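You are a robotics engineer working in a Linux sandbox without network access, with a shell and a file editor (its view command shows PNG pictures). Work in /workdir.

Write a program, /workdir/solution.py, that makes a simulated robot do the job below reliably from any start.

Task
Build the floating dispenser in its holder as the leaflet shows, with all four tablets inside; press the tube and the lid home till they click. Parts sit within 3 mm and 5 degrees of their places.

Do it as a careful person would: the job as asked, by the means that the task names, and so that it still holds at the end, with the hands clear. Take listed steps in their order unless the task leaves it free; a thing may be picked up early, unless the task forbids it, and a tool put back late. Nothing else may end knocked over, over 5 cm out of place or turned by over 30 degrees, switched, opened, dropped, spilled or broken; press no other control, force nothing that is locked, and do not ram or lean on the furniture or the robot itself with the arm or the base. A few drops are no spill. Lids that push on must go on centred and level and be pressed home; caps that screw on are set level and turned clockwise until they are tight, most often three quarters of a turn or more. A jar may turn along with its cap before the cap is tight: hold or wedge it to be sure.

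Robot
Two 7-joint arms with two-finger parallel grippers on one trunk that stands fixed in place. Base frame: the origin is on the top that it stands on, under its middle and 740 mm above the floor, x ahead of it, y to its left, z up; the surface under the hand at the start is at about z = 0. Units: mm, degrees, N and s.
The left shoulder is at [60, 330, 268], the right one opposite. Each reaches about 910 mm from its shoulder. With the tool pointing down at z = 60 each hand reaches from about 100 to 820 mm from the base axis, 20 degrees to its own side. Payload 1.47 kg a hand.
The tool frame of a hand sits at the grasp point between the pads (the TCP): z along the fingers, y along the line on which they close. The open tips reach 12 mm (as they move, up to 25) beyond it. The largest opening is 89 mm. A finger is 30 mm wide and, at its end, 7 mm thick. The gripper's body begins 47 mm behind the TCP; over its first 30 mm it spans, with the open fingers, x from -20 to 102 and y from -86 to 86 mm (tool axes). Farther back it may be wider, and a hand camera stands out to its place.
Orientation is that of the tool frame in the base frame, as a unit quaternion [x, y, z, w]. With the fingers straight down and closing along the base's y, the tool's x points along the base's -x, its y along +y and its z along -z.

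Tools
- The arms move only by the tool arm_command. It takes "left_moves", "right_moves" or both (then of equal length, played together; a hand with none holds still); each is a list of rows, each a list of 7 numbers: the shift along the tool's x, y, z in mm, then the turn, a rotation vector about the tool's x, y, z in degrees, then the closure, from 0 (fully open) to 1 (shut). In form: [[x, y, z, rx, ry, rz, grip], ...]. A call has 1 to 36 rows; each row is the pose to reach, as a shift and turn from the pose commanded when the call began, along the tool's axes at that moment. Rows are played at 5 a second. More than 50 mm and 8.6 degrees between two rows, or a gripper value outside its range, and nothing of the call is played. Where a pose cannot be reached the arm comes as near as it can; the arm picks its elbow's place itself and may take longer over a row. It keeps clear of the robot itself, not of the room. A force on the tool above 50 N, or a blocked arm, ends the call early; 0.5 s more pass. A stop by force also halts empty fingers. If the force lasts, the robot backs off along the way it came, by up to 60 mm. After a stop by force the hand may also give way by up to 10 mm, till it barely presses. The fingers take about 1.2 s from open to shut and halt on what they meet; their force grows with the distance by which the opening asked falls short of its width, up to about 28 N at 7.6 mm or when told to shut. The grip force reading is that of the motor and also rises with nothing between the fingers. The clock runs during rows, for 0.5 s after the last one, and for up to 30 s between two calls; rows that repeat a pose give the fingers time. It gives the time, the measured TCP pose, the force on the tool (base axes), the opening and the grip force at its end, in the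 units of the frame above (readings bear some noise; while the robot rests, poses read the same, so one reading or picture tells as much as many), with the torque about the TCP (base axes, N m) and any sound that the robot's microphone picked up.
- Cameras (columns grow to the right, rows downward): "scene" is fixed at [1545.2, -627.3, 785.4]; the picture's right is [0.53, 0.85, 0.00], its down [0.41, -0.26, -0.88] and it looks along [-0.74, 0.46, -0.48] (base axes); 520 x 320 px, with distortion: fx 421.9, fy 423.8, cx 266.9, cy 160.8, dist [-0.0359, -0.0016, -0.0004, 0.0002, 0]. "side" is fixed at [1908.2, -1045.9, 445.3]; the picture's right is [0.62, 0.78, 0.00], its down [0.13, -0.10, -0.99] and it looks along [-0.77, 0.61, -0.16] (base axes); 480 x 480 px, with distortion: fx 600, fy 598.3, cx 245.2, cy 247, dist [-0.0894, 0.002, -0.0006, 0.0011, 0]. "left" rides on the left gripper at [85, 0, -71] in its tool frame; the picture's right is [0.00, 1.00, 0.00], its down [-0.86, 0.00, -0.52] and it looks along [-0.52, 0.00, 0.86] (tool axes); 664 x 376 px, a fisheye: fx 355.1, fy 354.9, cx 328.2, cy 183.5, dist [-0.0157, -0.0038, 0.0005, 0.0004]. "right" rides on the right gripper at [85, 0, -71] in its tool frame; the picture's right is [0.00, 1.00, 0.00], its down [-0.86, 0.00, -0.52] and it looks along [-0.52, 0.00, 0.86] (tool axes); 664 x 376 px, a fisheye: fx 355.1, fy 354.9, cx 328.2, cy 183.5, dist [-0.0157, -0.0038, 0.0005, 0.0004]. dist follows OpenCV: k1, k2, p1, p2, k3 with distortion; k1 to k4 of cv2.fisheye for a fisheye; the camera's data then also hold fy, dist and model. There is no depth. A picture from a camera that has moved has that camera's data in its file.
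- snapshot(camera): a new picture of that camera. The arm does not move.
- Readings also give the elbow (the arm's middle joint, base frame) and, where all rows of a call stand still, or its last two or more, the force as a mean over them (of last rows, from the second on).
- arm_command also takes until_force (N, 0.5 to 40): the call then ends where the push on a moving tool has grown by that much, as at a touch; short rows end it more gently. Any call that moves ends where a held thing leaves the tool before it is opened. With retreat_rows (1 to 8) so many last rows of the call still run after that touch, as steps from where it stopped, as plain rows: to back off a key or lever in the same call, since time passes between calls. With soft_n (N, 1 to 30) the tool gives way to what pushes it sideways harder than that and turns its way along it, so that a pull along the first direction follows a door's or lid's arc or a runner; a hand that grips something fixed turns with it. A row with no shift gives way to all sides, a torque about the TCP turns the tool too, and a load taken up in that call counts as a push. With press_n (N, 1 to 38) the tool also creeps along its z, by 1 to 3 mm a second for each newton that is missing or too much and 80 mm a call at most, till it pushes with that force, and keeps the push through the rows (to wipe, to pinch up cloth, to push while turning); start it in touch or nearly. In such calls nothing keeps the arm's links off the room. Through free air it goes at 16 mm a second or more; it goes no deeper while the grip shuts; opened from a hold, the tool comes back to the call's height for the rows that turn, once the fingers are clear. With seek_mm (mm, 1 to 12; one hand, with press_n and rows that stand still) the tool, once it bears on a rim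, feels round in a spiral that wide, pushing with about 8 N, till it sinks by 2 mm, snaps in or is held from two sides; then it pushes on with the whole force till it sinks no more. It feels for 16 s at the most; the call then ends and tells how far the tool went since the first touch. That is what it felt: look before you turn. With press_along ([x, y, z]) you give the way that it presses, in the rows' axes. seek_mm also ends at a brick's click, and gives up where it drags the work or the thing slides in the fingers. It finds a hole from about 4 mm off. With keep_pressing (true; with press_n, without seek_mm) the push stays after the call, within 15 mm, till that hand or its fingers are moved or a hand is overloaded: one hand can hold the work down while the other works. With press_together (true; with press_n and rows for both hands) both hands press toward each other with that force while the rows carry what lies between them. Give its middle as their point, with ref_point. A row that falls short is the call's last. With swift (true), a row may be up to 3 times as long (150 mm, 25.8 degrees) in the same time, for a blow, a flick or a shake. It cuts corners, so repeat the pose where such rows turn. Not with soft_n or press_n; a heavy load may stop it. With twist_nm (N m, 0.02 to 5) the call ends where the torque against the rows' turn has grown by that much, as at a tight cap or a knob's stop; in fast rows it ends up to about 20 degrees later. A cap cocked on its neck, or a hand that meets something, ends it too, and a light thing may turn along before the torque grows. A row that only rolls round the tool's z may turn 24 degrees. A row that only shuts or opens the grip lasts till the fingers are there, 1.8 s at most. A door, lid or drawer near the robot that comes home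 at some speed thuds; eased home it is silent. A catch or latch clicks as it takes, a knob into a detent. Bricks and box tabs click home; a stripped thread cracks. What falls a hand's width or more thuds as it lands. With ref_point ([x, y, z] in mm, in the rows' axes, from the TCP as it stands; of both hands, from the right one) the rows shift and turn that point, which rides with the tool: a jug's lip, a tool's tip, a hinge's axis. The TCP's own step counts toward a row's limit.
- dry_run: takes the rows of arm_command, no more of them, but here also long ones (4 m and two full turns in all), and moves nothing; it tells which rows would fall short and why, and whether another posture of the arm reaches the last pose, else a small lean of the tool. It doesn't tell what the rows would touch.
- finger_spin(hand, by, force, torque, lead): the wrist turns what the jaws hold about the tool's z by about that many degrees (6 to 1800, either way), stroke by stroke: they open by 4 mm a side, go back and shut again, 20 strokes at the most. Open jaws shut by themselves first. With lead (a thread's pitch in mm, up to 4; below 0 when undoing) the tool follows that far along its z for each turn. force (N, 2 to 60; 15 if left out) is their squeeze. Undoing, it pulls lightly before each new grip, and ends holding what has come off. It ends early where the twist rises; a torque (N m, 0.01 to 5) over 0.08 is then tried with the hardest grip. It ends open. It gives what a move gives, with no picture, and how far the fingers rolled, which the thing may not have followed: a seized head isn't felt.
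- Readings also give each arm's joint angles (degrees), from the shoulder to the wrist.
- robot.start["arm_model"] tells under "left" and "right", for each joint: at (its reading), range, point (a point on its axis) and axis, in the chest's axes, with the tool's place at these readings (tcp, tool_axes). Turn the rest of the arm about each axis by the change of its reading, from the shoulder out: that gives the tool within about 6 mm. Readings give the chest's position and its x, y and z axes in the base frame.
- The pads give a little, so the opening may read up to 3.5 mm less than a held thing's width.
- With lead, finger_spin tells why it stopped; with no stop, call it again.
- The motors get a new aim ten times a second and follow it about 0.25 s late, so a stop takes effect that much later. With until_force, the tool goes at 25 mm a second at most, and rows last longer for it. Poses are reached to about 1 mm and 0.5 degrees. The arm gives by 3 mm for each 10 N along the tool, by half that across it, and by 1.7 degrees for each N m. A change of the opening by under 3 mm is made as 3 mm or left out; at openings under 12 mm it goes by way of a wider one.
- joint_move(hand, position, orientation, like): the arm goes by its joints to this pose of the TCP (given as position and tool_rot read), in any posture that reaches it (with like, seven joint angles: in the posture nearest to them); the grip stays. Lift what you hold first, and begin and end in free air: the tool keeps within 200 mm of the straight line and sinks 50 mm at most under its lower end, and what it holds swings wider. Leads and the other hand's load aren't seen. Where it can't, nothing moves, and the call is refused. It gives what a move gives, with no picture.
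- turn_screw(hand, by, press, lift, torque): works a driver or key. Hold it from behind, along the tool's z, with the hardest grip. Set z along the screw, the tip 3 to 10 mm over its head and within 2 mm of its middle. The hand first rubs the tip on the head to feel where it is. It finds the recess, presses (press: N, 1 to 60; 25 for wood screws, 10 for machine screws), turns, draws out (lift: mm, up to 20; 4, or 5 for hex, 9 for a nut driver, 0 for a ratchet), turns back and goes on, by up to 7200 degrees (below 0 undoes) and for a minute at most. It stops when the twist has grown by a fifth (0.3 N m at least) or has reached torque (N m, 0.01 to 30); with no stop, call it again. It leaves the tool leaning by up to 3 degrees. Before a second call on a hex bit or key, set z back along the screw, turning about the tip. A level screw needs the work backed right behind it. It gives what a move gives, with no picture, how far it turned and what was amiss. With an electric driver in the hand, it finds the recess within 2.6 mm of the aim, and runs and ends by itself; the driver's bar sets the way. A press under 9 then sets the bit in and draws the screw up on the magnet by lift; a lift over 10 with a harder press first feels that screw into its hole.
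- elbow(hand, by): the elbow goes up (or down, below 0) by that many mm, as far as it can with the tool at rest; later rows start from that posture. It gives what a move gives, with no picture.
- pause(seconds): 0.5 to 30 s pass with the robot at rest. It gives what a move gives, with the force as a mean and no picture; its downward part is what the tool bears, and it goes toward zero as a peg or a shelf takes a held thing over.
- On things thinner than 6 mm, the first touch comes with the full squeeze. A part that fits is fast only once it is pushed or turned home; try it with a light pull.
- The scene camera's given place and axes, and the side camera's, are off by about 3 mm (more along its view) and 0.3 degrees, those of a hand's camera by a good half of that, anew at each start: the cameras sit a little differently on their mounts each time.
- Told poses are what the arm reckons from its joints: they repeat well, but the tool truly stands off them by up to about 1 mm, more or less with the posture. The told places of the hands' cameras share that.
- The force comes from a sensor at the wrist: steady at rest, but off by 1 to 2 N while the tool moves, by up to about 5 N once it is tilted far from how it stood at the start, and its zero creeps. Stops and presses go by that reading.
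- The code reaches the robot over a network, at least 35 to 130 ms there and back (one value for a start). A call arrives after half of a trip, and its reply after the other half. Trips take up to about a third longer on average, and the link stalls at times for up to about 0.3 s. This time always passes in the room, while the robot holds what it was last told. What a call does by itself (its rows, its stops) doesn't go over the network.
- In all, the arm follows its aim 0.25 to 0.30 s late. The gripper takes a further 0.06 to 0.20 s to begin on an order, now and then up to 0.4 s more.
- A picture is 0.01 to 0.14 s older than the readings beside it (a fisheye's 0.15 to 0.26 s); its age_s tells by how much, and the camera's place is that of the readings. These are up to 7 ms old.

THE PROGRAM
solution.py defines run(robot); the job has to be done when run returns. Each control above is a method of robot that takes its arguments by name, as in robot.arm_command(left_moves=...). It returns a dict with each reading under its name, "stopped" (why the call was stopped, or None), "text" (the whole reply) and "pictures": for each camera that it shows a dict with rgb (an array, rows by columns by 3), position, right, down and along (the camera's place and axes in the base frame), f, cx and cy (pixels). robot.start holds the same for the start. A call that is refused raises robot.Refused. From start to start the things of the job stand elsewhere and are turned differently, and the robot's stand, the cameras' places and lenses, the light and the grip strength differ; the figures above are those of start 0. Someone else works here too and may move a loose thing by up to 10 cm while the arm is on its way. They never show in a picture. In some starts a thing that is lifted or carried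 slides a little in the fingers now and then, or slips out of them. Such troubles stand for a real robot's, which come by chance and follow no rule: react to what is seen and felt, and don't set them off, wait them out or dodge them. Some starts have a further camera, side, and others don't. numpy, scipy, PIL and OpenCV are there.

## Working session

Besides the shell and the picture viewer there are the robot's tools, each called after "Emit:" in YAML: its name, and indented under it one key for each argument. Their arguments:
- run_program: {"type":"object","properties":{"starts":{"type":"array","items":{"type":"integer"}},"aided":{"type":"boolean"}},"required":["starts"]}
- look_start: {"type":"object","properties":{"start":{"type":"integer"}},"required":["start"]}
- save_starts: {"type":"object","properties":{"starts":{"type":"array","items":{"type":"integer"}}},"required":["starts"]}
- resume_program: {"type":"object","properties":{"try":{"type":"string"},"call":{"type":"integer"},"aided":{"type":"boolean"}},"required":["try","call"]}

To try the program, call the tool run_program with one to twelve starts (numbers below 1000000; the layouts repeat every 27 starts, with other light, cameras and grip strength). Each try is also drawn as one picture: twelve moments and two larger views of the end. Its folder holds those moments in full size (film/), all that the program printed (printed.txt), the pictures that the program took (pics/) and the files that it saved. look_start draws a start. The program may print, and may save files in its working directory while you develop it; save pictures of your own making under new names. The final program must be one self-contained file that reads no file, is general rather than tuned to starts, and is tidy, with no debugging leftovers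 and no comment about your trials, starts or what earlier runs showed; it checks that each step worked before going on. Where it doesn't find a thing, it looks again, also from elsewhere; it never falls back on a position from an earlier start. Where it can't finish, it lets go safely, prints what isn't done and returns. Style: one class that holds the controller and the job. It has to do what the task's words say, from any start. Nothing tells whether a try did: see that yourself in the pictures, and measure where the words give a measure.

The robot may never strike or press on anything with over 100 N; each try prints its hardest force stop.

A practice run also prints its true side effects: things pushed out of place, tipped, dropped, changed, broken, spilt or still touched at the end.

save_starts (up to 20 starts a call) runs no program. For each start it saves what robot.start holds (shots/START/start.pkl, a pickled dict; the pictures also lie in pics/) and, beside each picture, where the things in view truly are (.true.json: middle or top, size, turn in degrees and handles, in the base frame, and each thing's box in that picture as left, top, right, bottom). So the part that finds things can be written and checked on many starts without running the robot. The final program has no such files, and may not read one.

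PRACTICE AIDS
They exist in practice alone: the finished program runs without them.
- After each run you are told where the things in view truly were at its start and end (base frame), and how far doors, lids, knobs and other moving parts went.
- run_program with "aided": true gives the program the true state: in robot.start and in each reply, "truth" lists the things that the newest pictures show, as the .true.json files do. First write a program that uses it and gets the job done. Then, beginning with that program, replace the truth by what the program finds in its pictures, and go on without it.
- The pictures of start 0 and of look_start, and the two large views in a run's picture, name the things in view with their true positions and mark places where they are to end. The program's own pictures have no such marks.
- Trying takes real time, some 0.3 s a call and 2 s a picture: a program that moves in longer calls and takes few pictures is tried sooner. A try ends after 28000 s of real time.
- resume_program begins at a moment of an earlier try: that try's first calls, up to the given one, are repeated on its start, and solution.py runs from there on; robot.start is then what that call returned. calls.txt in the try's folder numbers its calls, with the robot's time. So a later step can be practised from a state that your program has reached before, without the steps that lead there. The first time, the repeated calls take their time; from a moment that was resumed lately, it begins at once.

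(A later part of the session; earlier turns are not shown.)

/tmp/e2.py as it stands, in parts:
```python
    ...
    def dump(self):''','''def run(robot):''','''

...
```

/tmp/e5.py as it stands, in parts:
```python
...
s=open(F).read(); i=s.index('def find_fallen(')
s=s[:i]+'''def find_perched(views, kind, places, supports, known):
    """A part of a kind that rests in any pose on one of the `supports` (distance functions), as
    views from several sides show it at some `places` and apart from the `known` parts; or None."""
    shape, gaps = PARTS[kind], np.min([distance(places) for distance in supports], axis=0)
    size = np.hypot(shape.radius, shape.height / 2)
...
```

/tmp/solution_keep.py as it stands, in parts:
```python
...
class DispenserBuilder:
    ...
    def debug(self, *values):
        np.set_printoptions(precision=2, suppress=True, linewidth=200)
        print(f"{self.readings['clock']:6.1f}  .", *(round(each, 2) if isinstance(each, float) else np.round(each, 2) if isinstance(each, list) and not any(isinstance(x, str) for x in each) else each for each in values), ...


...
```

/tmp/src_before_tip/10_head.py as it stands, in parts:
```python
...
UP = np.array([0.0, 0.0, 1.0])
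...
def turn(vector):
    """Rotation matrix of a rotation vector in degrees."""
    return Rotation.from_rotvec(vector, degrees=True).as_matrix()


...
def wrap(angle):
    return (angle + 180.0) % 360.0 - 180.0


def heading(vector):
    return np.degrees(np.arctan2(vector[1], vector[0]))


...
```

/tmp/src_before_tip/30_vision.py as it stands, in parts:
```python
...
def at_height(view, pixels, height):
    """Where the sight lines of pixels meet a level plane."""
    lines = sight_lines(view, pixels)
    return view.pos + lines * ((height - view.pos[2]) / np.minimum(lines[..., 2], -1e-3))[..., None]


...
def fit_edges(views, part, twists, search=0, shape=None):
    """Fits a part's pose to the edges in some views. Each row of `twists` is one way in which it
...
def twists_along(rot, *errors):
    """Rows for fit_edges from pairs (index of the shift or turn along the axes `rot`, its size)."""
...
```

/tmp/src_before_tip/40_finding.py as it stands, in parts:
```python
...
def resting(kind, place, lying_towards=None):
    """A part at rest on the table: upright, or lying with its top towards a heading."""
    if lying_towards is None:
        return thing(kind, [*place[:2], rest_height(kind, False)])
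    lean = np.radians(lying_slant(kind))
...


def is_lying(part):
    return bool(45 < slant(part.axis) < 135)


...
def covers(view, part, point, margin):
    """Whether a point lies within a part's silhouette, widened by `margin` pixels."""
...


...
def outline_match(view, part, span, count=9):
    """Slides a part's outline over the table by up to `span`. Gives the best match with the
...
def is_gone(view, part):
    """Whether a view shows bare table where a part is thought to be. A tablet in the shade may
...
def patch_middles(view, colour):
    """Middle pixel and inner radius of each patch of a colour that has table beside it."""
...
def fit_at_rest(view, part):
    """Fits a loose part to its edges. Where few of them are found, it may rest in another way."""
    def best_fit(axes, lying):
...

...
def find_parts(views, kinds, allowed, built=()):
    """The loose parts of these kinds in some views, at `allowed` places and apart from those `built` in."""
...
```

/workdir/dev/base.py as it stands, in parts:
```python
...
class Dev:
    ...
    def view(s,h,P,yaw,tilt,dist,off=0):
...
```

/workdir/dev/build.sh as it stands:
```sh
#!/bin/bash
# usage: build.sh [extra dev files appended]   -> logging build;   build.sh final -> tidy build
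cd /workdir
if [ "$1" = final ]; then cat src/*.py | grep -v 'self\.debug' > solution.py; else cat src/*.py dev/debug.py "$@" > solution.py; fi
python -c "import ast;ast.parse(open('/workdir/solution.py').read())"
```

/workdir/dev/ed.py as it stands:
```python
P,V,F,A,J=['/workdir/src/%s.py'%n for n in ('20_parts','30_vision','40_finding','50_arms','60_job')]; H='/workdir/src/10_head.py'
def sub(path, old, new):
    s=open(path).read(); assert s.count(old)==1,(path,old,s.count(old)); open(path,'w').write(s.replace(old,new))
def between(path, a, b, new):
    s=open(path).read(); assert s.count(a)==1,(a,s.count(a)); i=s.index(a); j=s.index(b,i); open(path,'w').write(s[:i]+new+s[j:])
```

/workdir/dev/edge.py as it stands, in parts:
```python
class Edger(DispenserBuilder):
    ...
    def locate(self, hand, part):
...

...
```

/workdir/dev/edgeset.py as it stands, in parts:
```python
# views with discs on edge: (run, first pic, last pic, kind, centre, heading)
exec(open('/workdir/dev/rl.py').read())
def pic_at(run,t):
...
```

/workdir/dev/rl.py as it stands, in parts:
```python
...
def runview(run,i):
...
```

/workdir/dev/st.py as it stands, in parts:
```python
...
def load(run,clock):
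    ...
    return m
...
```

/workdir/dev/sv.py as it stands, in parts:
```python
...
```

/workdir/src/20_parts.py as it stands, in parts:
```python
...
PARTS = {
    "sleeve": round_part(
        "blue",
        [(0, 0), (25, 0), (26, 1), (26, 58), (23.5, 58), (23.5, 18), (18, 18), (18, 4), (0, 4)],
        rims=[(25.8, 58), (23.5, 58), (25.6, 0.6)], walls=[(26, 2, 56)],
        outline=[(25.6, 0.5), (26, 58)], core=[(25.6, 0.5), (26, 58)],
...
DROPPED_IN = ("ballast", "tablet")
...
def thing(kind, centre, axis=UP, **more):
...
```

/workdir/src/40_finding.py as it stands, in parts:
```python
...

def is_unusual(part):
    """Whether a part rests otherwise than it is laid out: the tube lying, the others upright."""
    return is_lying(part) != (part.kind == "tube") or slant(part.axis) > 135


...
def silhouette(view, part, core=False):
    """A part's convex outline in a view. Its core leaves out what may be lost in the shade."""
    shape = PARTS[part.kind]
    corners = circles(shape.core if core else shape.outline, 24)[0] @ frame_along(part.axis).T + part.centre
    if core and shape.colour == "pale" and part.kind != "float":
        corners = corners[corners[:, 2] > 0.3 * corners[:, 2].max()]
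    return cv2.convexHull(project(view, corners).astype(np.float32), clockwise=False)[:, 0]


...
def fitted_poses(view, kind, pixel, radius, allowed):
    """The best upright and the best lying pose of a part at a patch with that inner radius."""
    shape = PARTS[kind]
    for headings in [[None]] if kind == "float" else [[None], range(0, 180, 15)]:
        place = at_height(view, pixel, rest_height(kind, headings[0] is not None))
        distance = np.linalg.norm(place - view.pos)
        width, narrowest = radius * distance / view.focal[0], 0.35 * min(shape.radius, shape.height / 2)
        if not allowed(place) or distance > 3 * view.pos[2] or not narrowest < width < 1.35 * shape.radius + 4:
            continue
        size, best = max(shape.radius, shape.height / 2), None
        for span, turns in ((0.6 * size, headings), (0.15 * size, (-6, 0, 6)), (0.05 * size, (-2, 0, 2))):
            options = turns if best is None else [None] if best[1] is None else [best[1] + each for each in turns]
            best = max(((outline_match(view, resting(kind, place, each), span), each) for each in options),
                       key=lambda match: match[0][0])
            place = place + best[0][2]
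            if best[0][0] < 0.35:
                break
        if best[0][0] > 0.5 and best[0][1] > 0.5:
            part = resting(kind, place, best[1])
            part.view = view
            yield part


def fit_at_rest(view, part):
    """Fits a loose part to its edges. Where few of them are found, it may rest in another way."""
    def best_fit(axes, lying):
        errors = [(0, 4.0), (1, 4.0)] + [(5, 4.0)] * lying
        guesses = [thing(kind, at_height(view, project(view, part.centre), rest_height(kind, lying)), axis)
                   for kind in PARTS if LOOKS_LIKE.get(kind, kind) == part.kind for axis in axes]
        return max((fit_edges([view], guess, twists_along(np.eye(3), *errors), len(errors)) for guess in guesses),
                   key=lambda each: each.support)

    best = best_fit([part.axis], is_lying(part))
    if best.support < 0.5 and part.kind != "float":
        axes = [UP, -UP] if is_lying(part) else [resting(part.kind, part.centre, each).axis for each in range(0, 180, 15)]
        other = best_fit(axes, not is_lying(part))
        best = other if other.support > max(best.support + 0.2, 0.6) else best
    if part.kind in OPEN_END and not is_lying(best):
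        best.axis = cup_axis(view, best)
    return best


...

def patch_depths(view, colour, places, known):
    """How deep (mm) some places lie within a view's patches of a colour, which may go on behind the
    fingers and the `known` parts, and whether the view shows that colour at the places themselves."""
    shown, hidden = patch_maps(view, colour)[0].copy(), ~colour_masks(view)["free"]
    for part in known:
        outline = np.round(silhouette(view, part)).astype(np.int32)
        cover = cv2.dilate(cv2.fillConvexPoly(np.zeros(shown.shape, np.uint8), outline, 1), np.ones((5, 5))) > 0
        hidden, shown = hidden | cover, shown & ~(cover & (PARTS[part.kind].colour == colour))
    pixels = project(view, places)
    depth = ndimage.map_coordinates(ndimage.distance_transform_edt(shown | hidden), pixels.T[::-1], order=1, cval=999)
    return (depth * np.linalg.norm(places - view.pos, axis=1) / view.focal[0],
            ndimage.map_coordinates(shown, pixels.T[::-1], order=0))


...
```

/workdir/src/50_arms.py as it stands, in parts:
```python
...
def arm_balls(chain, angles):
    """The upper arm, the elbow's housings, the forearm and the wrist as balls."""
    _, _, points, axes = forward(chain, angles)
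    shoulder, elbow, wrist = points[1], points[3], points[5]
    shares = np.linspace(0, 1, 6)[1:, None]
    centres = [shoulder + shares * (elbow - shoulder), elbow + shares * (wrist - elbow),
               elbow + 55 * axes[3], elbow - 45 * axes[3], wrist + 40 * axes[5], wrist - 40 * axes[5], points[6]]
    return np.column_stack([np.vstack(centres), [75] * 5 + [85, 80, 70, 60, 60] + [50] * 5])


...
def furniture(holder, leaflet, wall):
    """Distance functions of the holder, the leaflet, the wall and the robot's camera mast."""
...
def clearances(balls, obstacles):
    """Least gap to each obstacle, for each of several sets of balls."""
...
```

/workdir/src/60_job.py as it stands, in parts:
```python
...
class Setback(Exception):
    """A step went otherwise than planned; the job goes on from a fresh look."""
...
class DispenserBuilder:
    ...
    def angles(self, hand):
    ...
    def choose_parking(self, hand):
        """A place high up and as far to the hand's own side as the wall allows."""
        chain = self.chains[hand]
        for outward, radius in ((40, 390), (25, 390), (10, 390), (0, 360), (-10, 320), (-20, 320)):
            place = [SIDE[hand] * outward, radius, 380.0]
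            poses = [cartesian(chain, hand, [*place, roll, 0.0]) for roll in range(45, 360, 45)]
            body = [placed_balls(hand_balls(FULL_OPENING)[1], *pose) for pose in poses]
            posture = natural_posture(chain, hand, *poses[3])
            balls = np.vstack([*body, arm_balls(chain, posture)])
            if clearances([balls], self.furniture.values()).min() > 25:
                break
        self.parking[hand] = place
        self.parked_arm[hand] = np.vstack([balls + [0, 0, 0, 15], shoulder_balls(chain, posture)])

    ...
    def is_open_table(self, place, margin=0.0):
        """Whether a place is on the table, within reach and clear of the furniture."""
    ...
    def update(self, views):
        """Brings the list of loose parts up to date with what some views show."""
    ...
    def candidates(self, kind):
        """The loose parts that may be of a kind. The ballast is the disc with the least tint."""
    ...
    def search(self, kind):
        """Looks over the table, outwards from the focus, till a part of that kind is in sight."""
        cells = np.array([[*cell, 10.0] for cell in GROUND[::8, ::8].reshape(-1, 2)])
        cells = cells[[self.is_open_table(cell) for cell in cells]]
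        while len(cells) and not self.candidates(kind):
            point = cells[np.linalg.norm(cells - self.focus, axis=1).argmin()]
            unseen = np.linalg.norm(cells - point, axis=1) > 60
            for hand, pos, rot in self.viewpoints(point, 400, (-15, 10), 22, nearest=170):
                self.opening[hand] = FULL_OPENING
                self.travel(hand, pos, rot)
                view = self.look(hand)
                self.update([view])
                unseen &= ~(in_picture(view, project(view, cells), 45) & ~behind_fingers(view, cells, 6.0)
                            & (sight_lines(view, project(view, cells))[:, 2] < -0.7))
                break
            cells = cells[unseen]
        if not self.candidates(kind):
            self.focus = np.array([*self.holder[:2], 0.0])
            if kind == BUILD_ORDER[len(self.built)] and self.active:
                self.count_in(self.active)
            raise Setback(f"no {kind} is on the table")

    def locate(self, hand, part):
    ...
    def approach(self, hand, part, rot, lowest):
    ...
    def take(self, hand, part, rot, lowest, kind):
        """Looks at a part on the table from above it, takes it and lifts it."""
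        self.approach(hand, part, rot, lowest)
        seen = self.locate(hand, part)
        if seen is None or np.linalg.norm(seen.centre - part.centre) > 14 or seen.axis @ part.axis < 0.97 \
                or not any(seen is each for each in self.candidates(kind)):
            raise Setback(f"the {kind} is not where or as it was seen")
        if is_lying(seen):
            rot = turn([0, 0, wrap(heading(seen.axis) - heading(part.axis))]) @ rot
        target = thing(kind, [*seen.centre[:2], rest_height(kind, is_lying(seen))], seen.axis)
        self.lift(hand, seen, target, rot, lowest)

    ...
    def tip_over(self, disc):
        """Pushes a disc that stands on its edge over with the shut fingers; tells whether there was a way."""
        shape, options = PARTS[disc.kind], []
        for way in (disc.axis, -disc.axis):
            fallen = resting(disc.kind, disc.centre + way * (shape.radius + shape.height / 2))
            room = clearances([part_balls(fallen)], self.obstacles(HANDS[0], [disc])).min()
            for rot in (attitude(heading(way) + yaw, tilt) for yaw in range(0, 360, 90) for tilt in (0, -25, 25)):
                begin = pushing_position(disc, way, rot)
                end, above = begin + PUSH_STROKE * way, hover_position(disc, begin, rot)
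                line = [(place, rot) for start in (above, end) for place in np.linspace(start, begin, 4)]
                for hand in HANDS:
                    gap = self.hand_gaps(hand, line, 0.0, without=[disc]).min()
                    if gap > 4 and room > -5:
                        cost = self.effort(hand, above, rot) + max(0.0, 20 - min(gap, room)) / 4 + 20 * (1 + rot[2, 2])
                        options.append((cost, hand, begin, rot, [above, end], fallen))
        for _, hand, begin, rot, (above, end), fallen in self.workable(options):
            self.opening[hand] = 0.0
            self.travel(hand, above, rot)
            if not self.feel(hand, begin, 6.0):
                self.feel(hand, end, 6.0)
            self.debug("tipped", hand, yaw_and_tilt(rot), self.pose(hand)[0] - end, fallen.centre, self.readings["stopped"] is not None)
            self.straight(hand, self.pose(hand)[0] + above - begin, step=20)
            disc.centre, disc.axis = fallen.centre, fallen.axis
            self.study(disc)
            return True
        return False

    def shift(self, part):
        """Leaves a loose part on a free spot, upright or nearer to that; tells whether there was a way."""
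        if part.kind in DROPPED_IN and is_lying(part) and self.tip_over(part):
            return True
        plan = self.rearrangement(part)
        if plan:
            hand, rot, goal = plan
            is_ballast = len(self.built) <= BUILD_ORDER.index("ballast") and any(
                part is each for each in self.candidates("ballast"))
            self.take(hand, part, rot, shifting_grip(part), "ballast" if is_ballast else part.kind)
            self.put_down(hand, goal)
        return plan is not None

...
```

```bash
cd /workdir; python - <<'EOF'
exec(open('/workdir/dev/ed.py').read())
sub(A,"elbow + 55 * axes[3], elbow - 45","elbow + 70 * axes[3], elbow - 45")
sub(J,'''            if clearances([balls], self.furniture.values()).min() > 25:
                break''','''            if (clearances([balls], self.furniture.values()).min() > 12
                    and clearances(body, self.furniture.values()).min() > 25):
                break''')
sub(J,'''        self.approach(hand, part, rot, lowest)
        seen = self.locate(hand, part)
        if seen is None or np.linalg.norm(seen.centre - part.centre) > 14 or seen.axis @ part.axis < 0.97 \\
                or not any(seen is each for each in self.candidates(kind)):
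            raise Setback(f"the {kind} is not where or as it was seen")
        if is_lying(seen):
            rot = turn([0, 0, wrap(heading(seen.axis) - heading(part.axis))]) @ rot
''','''        self.approach(hand, part, rot, lowest)
        centre, axis = part.centre.copy(), part.axis.copy()
        seen = self.locate(hand, part)
        if (seen is None or np.linalg.norm(seen.centre - centre) > 14 or seen.axis @ axis < 0.97
                or not any(seen is each for each in self.candidates(kind))):
            raise Setback(f"the {kind} is not where or as it was seen")
        if is_lying(seen):
            rot = turn([0, 0, wrap(heading(seen.axis) - heading(axis))]) @ rot
''')
open('/workdir/dev/debug.py','a').write('''
_play = DispenserBuilder.play


def _watched(self, hand, poses, **options):
    try:
        return _play(self, hand, poses, **options)
    finally:
        if self.furniture and len(self.parked_arm) == 2:
            gap = clearances([arm_balls(self.chains[hand], self.angles(hand))], self.furniture.values()).min()
            if gap < 6:
                self.debug("ARMGAP", hand, float(gap), self.angles(hand))


DispenserBuilder.play = _watched
''')
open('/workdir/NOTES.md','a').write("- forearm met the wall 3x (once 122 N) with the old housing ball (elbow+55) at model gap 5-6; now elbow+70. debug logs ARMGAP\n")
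EOF
cat dev/mockall.sh; (bash dev/mockall.sh > /tmp/mockall.txt 2>&1 &) ; cat > /tmp/q.py <<'EOF'
exec(open('/workdir/dev/rl.py').read())
S=pickle.load(open('/tmp/edge_samples.pkl','rb'))
S=[s for k,s in enumerate(S) if '179' not in s[0] or k%3==0]
from multiprocessing import Pool
def one(s):
    r,i,p=s; v=runview(r,i); t=time.process_time()
    ms=[(np.linalg.norm(at_height(v,px,33)[:2]-p.centre[:2]),px,rad) for px,rad in patch_middles(v,'pale')]
    if not ms or min(m[0] for m in ms)>25: return (r,i,p.kind,np.linalg.norm(v.pos-p.centre),None)
    d,px,rad=min(ms,key=lambda m:m[0]); place=at_height(v,px,32); t=time.process_time()
    fits=[fit_edges([v],resting(k,place,h),twists_along(np.eye(3),(0,4.),(1,4.),(5,4.)),3) for k in('tablet','ballast') for h in range(0,180,15)]
    b=max(fits,key=lambda f:f.support)
    return (r,i,p.kind,np.linalg.norm(v.pos-p.centre),d,rad*np.linalg.norm(v.pos-place)/355,b.kind,b.support,np.linalg.norm((b.centre-p.centre)[:2]),abs(wrap(2*(heading(b.axis)-heading(p.axis)))/2),time.process_time()-t)
with Pool(4) as P: R=P.map(one,S)
pickle.dump(R,open('/tmp/R.pkl','wb'))
print('no patch',[(r[0][9:],r[1],r[2],round(r[3])) for r in R if r[4] is None])
for kind in('ballast','tablet'):
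  for lo,hi in((0,300),(300,420),(420,600)):
    X=np.array([r[4:6]+r[7:] for r in R if r[4] is not None and r[2]==kind and lo<=r[3]<hi])
    if len(X): print(kind,lo,len(X),'\n',np.percentile(X,[5,25,50,75,95],axis=0).T.round(2))
EOF
nproc; python /tmp/q.py
```

```text
cd /workdir; (python dev/mock.py $(seq 1 13) > /tmp/m1.txt 2>&1 &  python dev/mock.py $(seq 14 27) > /tmp/m2.txt 2>&1; wait); cat /tmp/m1.txt /tmp/m2.txt | grep -v '^Done' | cut -c1-230
2
no patch [('179', 86, 'tablet', 374), ('179', 90, 'tablet', 378), ('179', 104, 'tablet', 450), ('179', 139, 'tablet', 376), ('179', 157, 'tablet', 373), ('179', 174, 'tablet', 377)]
ballast 0 4 
 [[ 5.7   8.06  9.89 11.36 12.85]
 [ 4.77  5.58  5.93  6.06  6.34]
 [ 0.39  0.46  0.49  0.5   0.51]
 [ 2.67  4.4   8.18 11.72 12.89]
 [ 1.57  7.04  9.85 17.1  33.24]
 [ 1.68  1.73  1.76  1.81  1.9 ]]
ballast 300 22 
 [[ 0.54  1.7   2.98  4.91 10.75]
 [ 3.87  4.74  5.4   5.69  6.06]
 [ 0.52  0.57  0.65  0.77  0.81]
 [ 0.81  1.32  2.53  3.92 10.58]
 [ 0.57  1.26  2.61  4.62 15.63]
 [ 1.55  1.82  1.88  1.9   1.99]]
ballast 420 29 
 [[ 1.24  2.05  3.88  6.35  9.44]
 [ 3.69  4.72  5.38  5.75  6.37]
 [ 0.59  0.65  0.69  0.75  0.81]
 [ 0.75  1.37  2.13  7.34 11.58]
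 [ 0.61  2.8   4.86  9.23 28.27]
 [ 1.55  1.69  1.82  1.92  1.98]]
tablet 0 18 
 [[ 0.92  3.43  5.13 11.7  14.76]
 [ 4.64  6.79  7.56  7.99  8.78]
 [ 0.52  0.59  0.77  0.79  0.82]
 [ 0.56  0.74  0.96  1.25  6.32]
 [ 0.05  0.2   0.33  0.83  3.79]
 [ 1.55  1.73  1.85  1.91  2.  ]]
tablet 300 67 
 [[ 0.88  1.55  3.44  5.86 13.15]
 [ 5.26  6.33  6.97  7.46 10.52]
 [ 0.51  0.6   0.67  0.78  0.85]
 [ 0.4   1.11  1.77  4.85  9.13]
 [ 0.04  0.41  1.11  1.67  3.85]
 [ 1.57  1.77  1.86  1.94  2.02]]
tablet 420 64 
 [[ 0.65  2.21  4.07  6.71 10.2 ]
 [ 4.82  5.42  6.24  6.79  7.78]
 [ 0.6   0.69  0.77  0.81  0.83]
 [ 0.52  1.2   1.91  3.14  7.58]
 [ 0.25  0.73  1.32  2.38  6.51]
 [ 1.59  1.82  1.88  1.96  2.01]]
```

```bash
cd /workdir; python - <<'EOF'
exec(open('/workdir/dev/ed.py').read())
sub(F,'''def is_unusual(part):''','''def is_on_edge(part):
    return part.kind in DROPPED_IN and is_lying(part)


def is_unusual(part):''')
sub(F,'''    """A part's convex outline in a view. Its core leaves out what may be lost in the shade."""''',
'''    """A part's convex outline in a view. Its core leaves out what may be lost in the shade; of a
    disc on its edge, that is all but the top of its rim."""''')
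sub(F,'''corners[corners[:, 2] > 0.3 * corners[:, 2].max()]''','''corners[corners[:, 2] > (0.85 if is_on_edge(part) else 0.3) * corners[:, 2].max()]''')
sub(F,'''[[None]] if kind == "float" else [[None], range(0, 180, 15)]''','''[[None]] if kind in ("float", "tablet") else [[None], range(0, 180, 15)]''')
sub(F,'''    best = best_fit([part.axis], is_lying(part))
''','''    swivels = range(-90, 90, 15) if is_on_edge(part) else [0]
    best = best_fit([turn(angle * UP) @ part.axis for angle in swivels], is_lying(part))
''')
sub(F,'''def patch_depths(''','''def find_on_edge(view, allowed, known):
    """The discs that stand on their edge at `allowed` places, apart from the `known` parts."""
    found = []
    for pixel, radius in patch_middles(view, "pale"):
        top = at_height(view, pixel, 1.8 * PARTS["tablet"].radius)
        distance = np.linalg.norm(top - view.pos)
        if (allowed(top) and distance < 1.8 * view.pos[2] and 3 < radius * distance / view.focal[0] < 12
                and not any(covers(view, other, top, 2) for other in [*known, *found])):
            disc = fit_at_rest(view, resting("tablet", top, 0.0))
            match = outline_match(view, disc, 1.0, 3)[0]
            if is_lying(disc) and disc.support > 0.45 and match > 0.6:
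                found.append(thing("tablet", disc.centre, disc.axis, match=match, pointing=np.zeros(3), tints=[]))
    return found


def patch_depths(''')
EOF
cat > /tmp/q.py <<'EOF'
exec(open('/workdir/dev/rl.py').read())
S=pickle.load(open('/tmp/edge_samples.pkl','rb'))
S=[s for k,s in enumerate(S) if '179' not in s[0] or k%3==0]
from multiprocessing import Pool
def one(s):
    r,i,p=s; v=runview(r,i); t=time.process_time()
    ms=[(np.linalg.norm(at_height(v,px,33)[:2]-p.centre[:2]),px,rad) for px,rad in patch_middles(v,'pale')]
    if not ms or min(m[0] for m in ms)>25: return None
    d,px,rad=min(ms,key=lambda m:m[0]); place=at_height(v,px,32); t=time.process_time()
    b=fit_at_rest(v,resting('tablet',place,0.))
    up=[q for q in find_parts([v],['tablet'],lambda x:np.linalg.norm((x-p.centre)[:2])<30)]
    return (r,i,p.kind,np.linalg.norm(v.pos-p.centre),is_lying(b),b.support,outline_match(v,b,1.,3)[0],is_gone(v,b),len(up),abs(wrap(2*(heading(b.axis)-heading(p.axis)))/2))
with Pool(2) as P: R=[r for r in P.map(one,S) if r]
pickle.dump(R,open('/tmp/R.pkl','wb'))
for kind in('ballast','tablet'):
  for lo,hi in((0,300),(300,420),(420,600)):
    X=np.array([r[4:] for r in R if r[2]==kind and lo<=r[3]<hi],float)
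    if len(X): print(kind,lo,len(X),'lying',X[:,0].mean().round(2),'gone',X[:,3].mean().round(2),'as upright',X[:,4].mean().round(2),'support',np.percentile(X[:,1],[5,25,50]).round(2),'match',np.percentile(X[:,2],[5,25,50]).round(2),'found',np.mean((X[:,0]>0)&(X[:,1]>.45)&(X[:,2]>.6)).round(2))
EOF
python /tmp/q.py; cat /tmp/mockall.txt
```

```text
ballast 0 4 lying 1.0 gone 0.0 as upright 0.0 support [0.36 0.38 0.42] match [0.38 0.53 0.63] found 0.25
ballast 300 22 lying 1.0 gone 0.0 as upright 0.0 support [0.48 0.59 0.64] match [0.42 0.61 0.67] found 0.73
ballast 420 29 lying 1.0 gone 0.0 as upright 0.0 support [0.57 0.65 0.71] match [0.41 0.62 0.71] found 0.86
tablet 0 18 lying 1.0 gone 0.0 as upright 0.0 support [0.54 0.58 0.77] match [0.58 0.71 0.76] found 0.94
tablet 300 67 lying 1.0 gone 0.0 as upright 0.04 support [0.51 0.6  0.68] match [0.65 0.77 0.82] found 0.97
tablet 420 64 lying 1.0 gone 0.0 as upright 0.02 support [0.58 0.69 0.77] match [0.76 0.79 0.84] found 1.0
1 63s clock 374 calls 198 jm 31 sleR balL tubL-40 tubL tabL tabL tabL tabL+28 tabL lidL floL lidR
2 88s clock 423 calls 218 jm 33 sleR balR tabR-28 lidR+14 tubL-30 tubL tabL tabL tabR tabR+14 tabR floL lidR
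setback: the tube can't be taken where it is
3 63s clock 346 calls 185 jm 27 sleR balR tubR-5 tubR+35 tubR tabR tabR tabR tabR floL lidL
4 48s clock 443 calls 231 jm 43 sleR+28 sleR balR-28 balR tubL+30 tubL tabL tabL tabL tabR lidR floL lidL
5 8s clock 323 calls 177 jm 25 sleR balR tubR-20 tubR tabR tabR tabR tabR floL lidL
6 11s clock 370 calls 198 jm 34 sleR balR lidR-28 tubR+20 tubR tabR tabR tabR tabR+42 tabR floR lidR
7 9s clock 354 calls 191 jm 29 sleR balR tubR+20 tubR tabR tabR tabL tabR+14 tabR floR lidL
8 13s clock 363 calls 195 jm 29 sleR balR tabR+14 tubR+10 tubL tabL tabL tabL tabL floL+28 floL lidL
9 40s clock 387 calls 205 jm 26 sleR balR tabL-14 lidL-28 tubL+10 tubL tabL tabL tabR tabR+28 tabR floR lidR
10 41s clock 412 calls 215 jm 40 sleR balR tabR+28 lidR-42 tubR-40 tubR tabR tabR tabR tabR+28 tabR floR lidR
11 37s clock 361 calls 197 jm 35 sleR balR tabR+28 lidR+28 tubR+30 tubR tabR tabR tabR tabR floR lidR
12 37s clock 388 calls 199 jm 37 sleR balR tubL+30 tubL tabL tabL tabR tabL floR lidL
setback: the holder is out of this hand's reach
13 75s clock 457 calls 244 jm 40 sleR+14 sleR balR tabR+28 tubR-30 tubR tabR tabR tabR tabL floL+42 floR lidL lidL
14 56s clock 371 calls 198 jm 34 sleR+28 sleR balR tubR-50 tubR tabR tabR tabR tabR-42 tabR floR lidR
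15 74s clock 392 calls 205 jm 33 sleR balL tubL tubL tabL tabL tabR tabR+28 tabR floL lidL+28 lidL
16 46s clock 386 calls 204 jm 28 sleL balL-28 balL tubL-20 tubL+20 tubL tabL tabL tabL tabL floR lidR
17 40s clock 314 calls 173 jm 25 sleR balR tubL-40 tubR tabR tabR tabR tabR floR lidR
18 45s clock 403 calls 215 jm 34 sleR balL+14 balL tabL+14 tubL+30 tubL tabL tabL tabL tabR lidR floR lidR
19 8s clock 314 calls 171 jm 25 sleR balR tubR-50 tubR tabR tabR tabR tabR floR lidL
20 10s clock 341 calls 178 jm 26 sleL balR tubL+30 tubL tabL tabL tabL tabR floR lidR
21 10s clock 366 calls 195 jm 32 sleR+14 sleR balR tabR tubR+30 tubR tabR tabR tabR tabR floL lidL
22 7s clock 327 calls 176 jm 30 sleR balL tubL-10 tubL tabL tabL tabL tabR floR lidR
23 17s clock 382 calls 199 jm 36 sleR+28 sleL balL tubL-50 tubL tabL tabL tabL tabR floL lidL
24 42s clock 381 calls 203 jm 36 sleR balR+14 balR lidR+28 tubR+20 tubR tabR tabR tabR tabR floL lidR
25 45s clock 406 calls 214 jm 39 sleR balR tabL+28 tabR-14 tubR tubR tabR tabR tabR tabR floR lidR-42 lidR
26 40s clock 363 calls 196 jm 27 sleR balR tubR-50 tubR tubR tabR tabR tabR tabR+28 tabL floL lidL
27 37s clock 346 calls 186 jm 21 sleR balR tabR-14 tabR-14 tubR-40 tubR tabR tabR tabR tabL floR lidR
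```

```bash
cd /workdir; cat > /tmp/q.py <<'EOF'
exec(open('/workdir/dev/rl.py').read())
S=[s for s in pickle.load(open('/tmp/edge_samples.pkl','rb')) if s[2].kind=='ballast']
from multiprocessing import Pool
B=PARTS['ballast']
def sh(rims,walls=()): return SimpleNamespace(**{**vars(B),'rims':np.array(rims,float),'walls':np.array(walls,float).reshape(-1,3)})
V=[B,sh([(17,-5),(17,5)]),sh([(16.3,-5.8),(16.3,5.8)]),sh([(16.3,-5.8),(16.3,5.8)],[(17,-4,4.1)]),sh([(15.5,-6.5),(15.5,6.5)],[(17,-4,4.1)])]
def one(s):
    r,i,p=s; v=runview(r,i)
    ms=[(np.linalg.norm(at_height(v,px,33)[:2]-p.centre[:2]),px,rad) for px,rad in patch_middles(v,'pale')]
    d,px,rad=min(ms,key=lambda m:m[0]); place=at_height(v,px,32); out=[]
    for shape in V:
        b=max((fit_edges([v],resting('ballast',place,h),twists_along(np.eye(3),(0,4.),(1,4.),(5,4.)),3,shape) for h in range(0,180,15)),key=lambda f:f.support)
        out.append((b.support,outline_match(v,b,1.,3)[0],abs(wrap(2*(heading(b.axis)-heading(p.axis)))/2),*b.centre[:2]))
    return r,i,np.linalg.norm(v.pos-p.centre),np.array(out)
with Pool(2) as P: R=P.map(one,S)
for k in range(len(V)):
    X=np.array([r[3][k] for r in R]); print(k,'support',np.percentile(X[:,0],[5,25,50]),'match',np.percentile(X[:,1],[5,25,50]),'head',np.percentile(X[:,2],[50,75,95]))
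for r in R:
    if r[2]<330: print(r[:2],round(r[2]),r[3][:,:3].round(2).tolist())
EOF
python /tmp/q.py
```

```text
0 support [0.5  0.6  0.68] match [0.4  0.6  0.66] head [ 3.32  9.27 22.86]
1 support [0.47 0.59 0.65] match [0.38 0.56 0.65] head [ 6.08 13.58 51.01]
2 support [0.52 0.63 0.69] match [0.42 0.61 0.66] head [ 2.47  5.71 12.8 ]
3 support [0.51 0.59 0.7 ] match [0.36 0.6  0.65] head [ 3.49  9.08 21.96]
4 support [0.37 0.56 0.66] match [0.35 0.62 0.68] head [ 2.75  6.44 13.19]
('058_start2', 23) 205 [[0.38, 0.41, 0.2], [0.44, 0.54, 2.66], [0.36, 0.51, 0.05], [0.38, 0.38, 2.53], [0.35, 0.35, 0.35]]
('058_start3', 41) 226 [[0.49, 0.61, 10.38], [0.57, 0.72, 6.45], [0.47, 0.59, 8.69], [0.49, 0.75, 9.07], [0.46, 0.75, 0.81]]
('058_start3', 72) 318 [[0.57, 0.64, 10.64], [0.62, 0.62, 10.18], [0.69, 0.66, 6.65], [0.67, 0.65, 1.61], [0.68, 0.68, 0.25]]
('058_start3', 104) 282 [[0.51, 0.6, 37.27], [0.49, 0.54, 48.63], [0.66, 0.64, 1.28], [0.65, 0.64, 1.47], [0.73, 0.67, 3.36]]
('058_start3', 133) 201 [[0.5, 0.9, 9.32], [0.52, 0.68, 9.35], [0.57, 0.91, 0.75], [0.58, 0.91, 0.81], [0.38, 0.75, 1.0]]
```

```bash
cd /workdir; python - <<'EOF'
exec(open('/workdir/dev/ed.py').read())
sub(J,'''        cells = cells[[self.is_open_table(cell) for cell in cells]]
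''','''        cells, views = cells[[self.is_open_table(cell) for cell in cells]], []
''')
sub(J,'''                self.update([view])
                unseen &=''','''                views.append(view)
                self.update([view])
                unseen &=''')
sub(J,'''            cells = cells[unseen]
        if not self.candidates(kind):
''','''            cells = cells[unseen]
        if kind in DROPPED_IN and not self.candidates(kind):
            for view in views:
                self.loose += find_on_edge(view, self.is_open_table, self.loose + self.built)
            self.debug("on edge", *(np.array([*each.centre, heading(each.axis), each.match]) for each in self.loose if is_on_edge(each)))
        if not self.candidates(kind):
''')
sub(J,'''        if part.kind in DROPPED_IN and is_lying(part) and self.tip_over(part):''','''        if is_on_edge(part) and self.tip_over(part):''')
sub(J,'''            disc.centre, disc.axis = fallen.centre, fallen.axis
''','''            disc.centre, disc.axis, disc.tints = fallen.centre, fallen.axis, []
''')
sub(F,"disc.support > 0.45 and match > 0.6","disc.support > 0.45 and match > 0.55")
EOF
bash dev/build.sh dev/edge.py
```

```text
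(no output)
```

Emit:
run_program:
  starts: [1,2,3,5,6,7]
  aided: true

```text
start 1: the program ran to its end; ended at 497 s after 324 calls; force stops 0; side effects: none; picture: runs/059_start1/film.png
truly, at the start (base frame, mm): flow sleeve middle [218.0, 137.0, 29.0], turned 70.0 degrees; ballast weight middle [161.0, -51.0, 7.0], turned -75.0 degrees; biofilm tablet middle [395.0, 154.0, 8.0], turned 99.0 degrees; biofilm tablet middle [257.0, -175.0, 8.0], turned 176.0 degrees; biofilm tablet middle [200.0, -272.0, 8.0], turned -127.0 degrees; biofilm tablet middle [400.0, 57.0, 8.0], turned -58.0 degrees; float middle [521.0, 242.0, 19.0], turned 170.0 degrees; tablet tube middle [435.0, -187.0, 27.0], turned -89.0 degrees; dispenser lid middle [230.0, 19.0, 9.0], turned -20.0 degrees; leaflet middle [654.0, -173.0, 133.0], turned -91.0 degrees
truly, at the end (base frame, mm): flow sleeve middle [330.0, -49.0, 41.0], turned 38.0 degrees; ballast weight middle [331.0, -50.0, 23.0], turned 52.0 degrees; biofilm tablet middle [330.0, -48.0, 58.0], turned 91.0 degrees; biofilm tablet middle [331.0, -50.0, 74.0], turned -156.0 degrees; biofilm tablet middle [329.0, -50.0, 90.0], turned -146.0 degrees; biofilm tablet middle [329.0, -49.0, 42.0], turned -60.0 degrees; float middle [330.0, -49.0, 123.0], turned 126.0 degrees; tablet tube middle [330.0, -49.0, 93.0], turned -169.0 degrees; dispenser lid middle [330.0, -49.0, 151.0], turned -10.0 degrees
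flip failed ballast the ballast slipped out of the fingers
flip failed tablet the tablet slipped out of the fingers
flip failed tablet the fingers closed to 0.0 mm, which is no tablet
Done: the dispenser is built.

start 2: the program crashed; ended at 321 s after 180 calls; force stops 0; side effects: none; picture: runs/059_start2/film.png
truly, at the start (base frame, mm): flow sleeve middle [281.0, 92.0, 29.0], turned 24.0 degrees; ballast weight middle [387.0, 57.0, 7.0], turned -48.0 degrees; biofilm tablet middle [195.0, 202.0, 8.0], turned 41.0 degrees; biofilm tablet middle [226.0, -207.0, 8.0], turned -84.0 degrees; biofilm tablet middle [187.0, -103.0, 8.0], turned -178.0 degrees; biofilm tablet middle [454.0, 52.0, 8.0], turned -21.0 degrees; float middle [456.0, 321.0, 19.0], turned -153.0 degrees; tablet tube middle [367.0, -111.0, 27.0], turned 53.0 degrees; dispenser lid middle [124.0, -17.0, 9.0], turned -87.0 degrees; leaflet middle [622.0, -65.0, 133.0], turned -94.0 degrees
truly, at the end (base frame, mm): flow sleeve middle [280.0, -50.0, 41.0], turned 13.0 degrees; ballast weight middle [401.0, 150.0, 17.0], turned -10.0 degrees; biofilm tablet middle [251.0, 275.0, 18.0], turned -127.0 degrees; biofilm tablet middle [226.0, -207.0, 8.0], turned -84.0 degrees; biofilm tablet middle [397.0, -251.0, 18.0], turned -30.0 degrees; biofilm tablet middle [454.0, 52.0, 8.0], turned -21.0 degrees; float middle [456.0, 321.0, 19.0], turned -153.0 degrees; tablet tube middle [367.0, -111.0, 27.0], turned 53.0 degrees; dispenser lid middle [124.0, -17.0, 9.0], turned -87.0 degrees
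Traceback (most recent call last):
  File "solution.py", line 2205, in run
    Edger(robot).run()
    ~~~~~~~~~~~~~~~~^^
  File "solution.py", line 2097, in run
    self.advance()
    ~~~~~~~~~~~~^^
  File "solution.py", line 2089, in advance
    self.build_in(self.fetch(kind))
                  ~~~~~~~~~~^^^^^^
  File "solution.py", line 1810, in fetch
    part = self.study(min(parts, key=lambda each: np.linalg.norm(each.centre[:2] - self.holder[:2])))
  File "solution.py", line 1901, in study
    return self.locate(hand, part)
           ~~~~~~~~~~~^^^^^^^^^^^^
  File "solution.py", line 2178, in locate
    seen = super().locate(hand, part)
  File "solution.py", line 1547, in locate
    self.debug("locate", each.kind, fit.centre, fit.centre - each.centre, slant(each.axis), slant(fit.axis), fit.support, float(match), each.view is view, each.tints[:2], each.pointing @ each.axis, self.pics)
                                                                                                                                        ^^^^^^^^^
AttributeError: 'types.SimpleNamespace' object has no attribute 'view'

start 3: the program crashed; ended at 322 s after 180 calls; force stops 0; side effects: none; picture: runs/059_start3/film.png
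truly, at the start (base frame, mm): flow sleeve middle [472.0, 223.0, 29.0], turned 35.0 degrees; ballast weight middle [285.0, 162.0, 7.0], turned 87.0 degrees; biofilm tablet middle [364.0, -236.0, 8.0], turned 130.0 degrees; biofilm tablet middle [415.0, -86.0, 8.0], turned 86.0 degrees; biofilm tablet middle [220.0, 83.0, 8.0], turned 19.0 degrees; biofilm tablet middle [482.0, 57.0, 8.0], turned 33.0 degrees; float middle [324.0, 354.0, 19.0], turned -8.0 degrees; tablet tube middle [123.0, 121.0, 27.0], turned -93.0 degrees; dispenser lid middle [125.0, -90.0, 9.0], turned -142.0 degrees; leaflet middle [645.0, -134.0, 133.0], turned -90.0 degrees
truly, at the end (base frame, mm): flow sleeve middle [330.0, 50.0, 41.0], turned 17.0 degrees; ballast weight middle [224.0, 224.0, 16.0], turned -111.0 degrees; biofilm tablet middle [404.0, -244.0, 18.0], turned -130.0 degrees; biofilm tablet middle [425.0, -125.0, 18.0], turned -110.0 degrees; biofilm tablet middle [220.0, 83.0, 8.0], turned 19.0 degrees; biofilm tablet middle [482.0, 57.0, 8.0], turned 33.0 degrees; float middle [324.0, 354.0, 19.0], turned -8.0 degrees; tablet tube middle [123.0, 121.0, 27.0], turned -93.0 degrees; dispenser lid middle [125.0, -90.0, 9.0], turned -142.0 degrees; leaflet middle [645.0, -134.0, 133.0], turned -90.0 degrees
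 170.6 s  setback: the sleeve is not where or as it was seen
Traceback (most recent call last):
  File "solution.py", line 2205, in run
    Edger(robot).run()
    ~~~~~~~~~~~~~~~~^^
  File "solution.py", line 2097, in run
    self.advance()
    ~~~~~~~~~~~~^^
  File "solution.py", line 2089, in advance
    self.build_in(self.fetch(kind))
                  ~~~~~~~~~~^^^^^^
  File "solution.py", line 1810, in fetch
    part = self.study(min(parts, key=lambda each: np.linalg.norm(each.centre[:2] - self.holder[:2])))
  File "solution.py", line 1901, in study
    return self.locate(hand, part)
           ~~~~~~~~~~~^^^^^^^^^^^^
  File "solution.py", line 2178, in locate
    seen = super().locate(hand, part)
  File "solution.py", line 1547, in locate
    self.debug("locate", each.kind, fit.centre, fit.centre - each.centre, slant(each.axis), slant(fit.axis), fit.support, float(match), each.view is view, each.tints[:2], each.pointing @ each.axis, self.pics)
                                                                                                                                        ^^^^^^^^^
AttributeError: 'types.SimpleNamespace' object has no attribute 'view'

start 5: the program crashed; ended at 423 s after 254 calls; force stops 0; side effects: none; picture: runs/059_start5/film.png
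truly, at the start (base frame, mm): flow sleeve middle [600.0, -149.0, 29.0], turned 51.0 degrees; ballast weight middle [446.0, 150.0, 7.0], turned -81.0 degrees; biofilm tablet middle [366.0, 99.0, 8.0], turned -66.0 degrees; biofilm tablet middle [277.0, -45.0, 8.0], turned -143.0 degrees; biofilm tablet middle [425.0, -24.0, 8.0], turned -21.0 degrees; biofilm tablet middle [452.0, 65.0, 8.0], turned -99.0 degrees; float middle [664.0, 155.0, 19.0], turned 148.0 degrees; tablet tube middle [780.0, -164.0, 27.0], turned 11.0 degrees; dispenser lid middle [447.0, -164.0, 9.0], turned -77.0 degrees; leaflet middle [415.0, -384.0, 133.0], turned -174.0 degrees
truly, at the end (base frame, mm): flow sleeve middle [550.0, -30.0, 41.0], turned 65.0 degrees; ballast weight middle [551.0, -31.0, 23.0], turned -89.0 degrees; biofilm tablet middle [350.0, 101.0, 18.0], turned 90.0 degrees; biofilm tablet middle [550.0, -31.0, 58.0], turned -171.0 degrees; biofilm tablet middle [549.0, -31.0, 42.0], turned -40.0 degrees; biofilm tablet middle [400.0, 200.0, 18.0], turned 30.0 degrees; float middle [664.0, 155.0, 19.0], turned 148.0 degrees; tablet tube middle [550.0, -30.0, 93.0], turned 175.0 degrees; dispenser lid middle [447.0, -164.0, 9.0], turned -77.0 degrees
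flip failed ballast the fingers closed to 0.0 mm, which is no ballast
Traceback (most recent call last):
  File "solution.py", line 2205, in run
    Edger(robot).run()
    ~~~~~~~~~~~~~~~~^^
  File "solution.py", line 2097, in run
    self.advance()
    ~~~~~~~~~~~~^^
  File "solution.py", line 2089, in advance
    self.build_in(self.fetch(kind))
                  ~~~~~~~~~~^^^^^^
  File "solution.py", line 1810, in fetch
    part = self.study(min(parts, key=lambda each: np.linalg.norm(each.centre[:2] - self.holder[:2])))
  File "solution.py", line 1901, in study
    return self.locate(hand, part)
           ~~~~~~~~~~~^^^^^^^^^^^^
  File "solution.py", line 2178, in locate
    seen = super().locate(hand, part)
  File "solution.py", line 1547, in locate
    self.debug("locate", each.kind, fit.centre, fit.centre - each.centre, slant(each.axis), slant(fit.axis), fit.support, float(match), each.view is view, each.tints[:2], each.pointing @ each.axis, self.pics)
                                                                                                                                        ^^^^^^^^^
AttributeError: 'types.SimpleNamespace' object has no attribute 'view'

start 6: the program crashed; ended at 631 s after 399 calls; force stops 0; side effects: none; picture: runs/059_start6/film.png
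truly, at the start (base frame, mm): flow sleeve middle [227.0, 17.0, 29.0], turned -103.0 degrees; ballast weight middle [240.0, -61.0, 7.0], turned -126.0 degrees; biofilm tablet middle [416.0, 26.0, 8.0], turned 72.0 degrees; biofilm tablet middle [111.0, -422.0, 8.0], turned 119.0 degrees; biofilm tablet middle [451.0, -89.0, 8.0], turned -77.0 degrees; biofilm tablet middle [389.0, -304.0, 8.0], turned 124.0 degrees; float middle [370.0, 225.0, 19.0], turned -4.0 degrees; tablet tube middle [192.0, 171.0, 27.0], turned -142.0 degrees; dispenser lid middle [190.0, -171.0, 9.0], turned -125.0 degrees; leaflet middle [662.0, -338.0, 133.0], turned -78.0 degrees
truly, at the end (base frame, mm): flow sleeve middle [329.0, -150.0, 41.0], turned -132.0 degrees; ballast weight middle [329.0, -151.0, 23.0], turned -136.0 degrees; biofilm tablet middle [331.0, -150.0, 42.0], turned 65.0 degrees; biofilm tablet middle [329.0, -150.0, 58.0], turned -136.0 degrees; biofilm tablet middle [499.0, -55.0, 18.0], turned 90.0 degrees; biofilm tablet middle [331.0, -150.0, 74.0], turned -88.0 degrees; float middle [370.0, 225.0, 19.0], turned -4.0 degrees; tablet tube middle [329.0, -150.0, 93.0], turned -114.0 degrees; dispenser lid middle [250.0, 51.0, 9.0], turned -105.0 degrees; leaflet middle [662.0, -338.0, 133.0], turned -78.0 degrees
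flip failed ballast no flip
flip failed tablet the tablet slipped out of the fingers
 381.3 s  setback: the tablet is not where or as it was seen
 393.2 s  setback: the tablet is not where or as it was seen
 495.5 s  setback: the tablet is not where or as it was seen
Traceback (most recent call last):
  File "solution.py", line 2205, in run
    Edger(robot).run()
    ~~~~~~~~~~~~~~~~^^
  File "solution.py", line 2097, in run
    self.advance()
    ~~~~~~~~~~~~^^
  File "solution.py", line 2089, in advance
    self.build_in(self.fetch(kind))
                  ~~~~~~~~~~^^^^^^
  File "solution.py", line 1810, in fetch
    part = self.study(min(parts, key=lambda each: np.linalg.norm(each.centre[:2] - self.holder[:2])))
  File "solution.py", line 1901, in study
    return self.locate(hand, part)
           ~~~~~~~~~~~^^^^^^^^^^^^
  File "solution.py", line 2178, in locate
    seen = super().locate(hand, part)
  File "solution.py", line 1547, in locate
    self.debug("locate", each.kind, fit.centre, fit.centre - each.centre, slant(each.axis), slant(fit.axis), fit.support, float(match), each.view is view, each.tints[:2], each.pointing @ each.axis, self.pics)
                                                                                                                                        ^^^^^^^^^
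AttributeError: 'types.SimpleNamespace' object has no attribute 'view'

start 7: the program crashed; ended at 283 s after 169 calls; force stops 0; side effects: none; picture: runs/059_start7/film.png
truly, at the start (base frame, mm): flow sleeve middle [478.0, 115.0, 29.0], turned 83.0 degrees; ballast weight middle [286.0, -80.0, 7.0], turned -10.0 degrees; biofilm tablet middle [738.0, -78.0, 8.0], turned 157.0 degrees; biofilm tablet middle [364.0, -22.0, 8.0], turned 163.0 degrees; biofilm tablet middle [400.0, -200.0, 8.0], turned 113.0 degrees; biofilm tablet middle [673.0, 33.0, 8.0], turned 80.0 degrees; float middle [268.0, 158.0, 19.0], turned 56.0 degrees; tablet tube middle [595.0, -194.0, 27.0], turned 150.0 degrees; dispenser lid middle [623.0, 113.0, 9.0], turned 33.0 degrees; leaflet middle [592.0, 342.0, 133.0], turned 1.0 degrees
truly, at the end (base frame, mm): flow sleeve middle [500.0, -19.0, 41.0], turned 78.0 degrees; ballast weight middle [275.0, -97.0, 17.0], turned -149.0 degrees; biofilm tablet middle [738.0, -78.0, 8.0], turned 157.0 degrees; biofilm tablet middle [299.0, 0.0, 18.0], turned 33.0 degrees; biofilm tablet middle [400.0, -201.0, 18.0], turned 170.0 degrees; biofilm tablet middle [673.0, 33.0, 8.0], turned 80.0 degrees; float middle [268.0, 158.0, 19.0], turned 56.0 degrees; tablet tube middle [595.0, -194.0, 27.0], turned 150.0 degrees; dispenser lid middle [623.0, 113.0, 9.0], turned 33.0 degrees
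Traceback (most recent call last):
  File "solution.py", line 2205, in run
    Edger(robot).run()
    ~~~~~~~~~~~~~~~~^^
  File "solution.py", line 2097, in run
    self.advance()
    ~~~~~~~~~~~~^^
  File "solution.py", line 2089, in advance
    self.build_in(self.fetch(kind))
                  ~~~~~~~~~~^^^^^^
  File "solution.py", line 1810, in fetch
    part = self.study(min(parts, key=lambda each: np.linalg.norm(each.centre[:2] - self.holder[:2])))
  File "solution.py", line 1901, in study
    return self.locate(hand, part)
           ~~~~~~~~~~~^^^^^^^^^^^^
  File "solution.py", line 2178, in locate
    seen = super().locate(hand, part)
  File "solution.py", line 1547, in locate
    self.debug("locate", each.kind, fit.centre, fit.centre - each.centre, slant(each.axis), slant(fit.axis), fit.support, float(match), each.view is view, each.tints[:2], each.pointing @ each.axis, self.pics)
                                                                                                                                        ^^^^^^^^^
AttributeError: 'types.SimpleNamespace' object has no attribute 'view'
```

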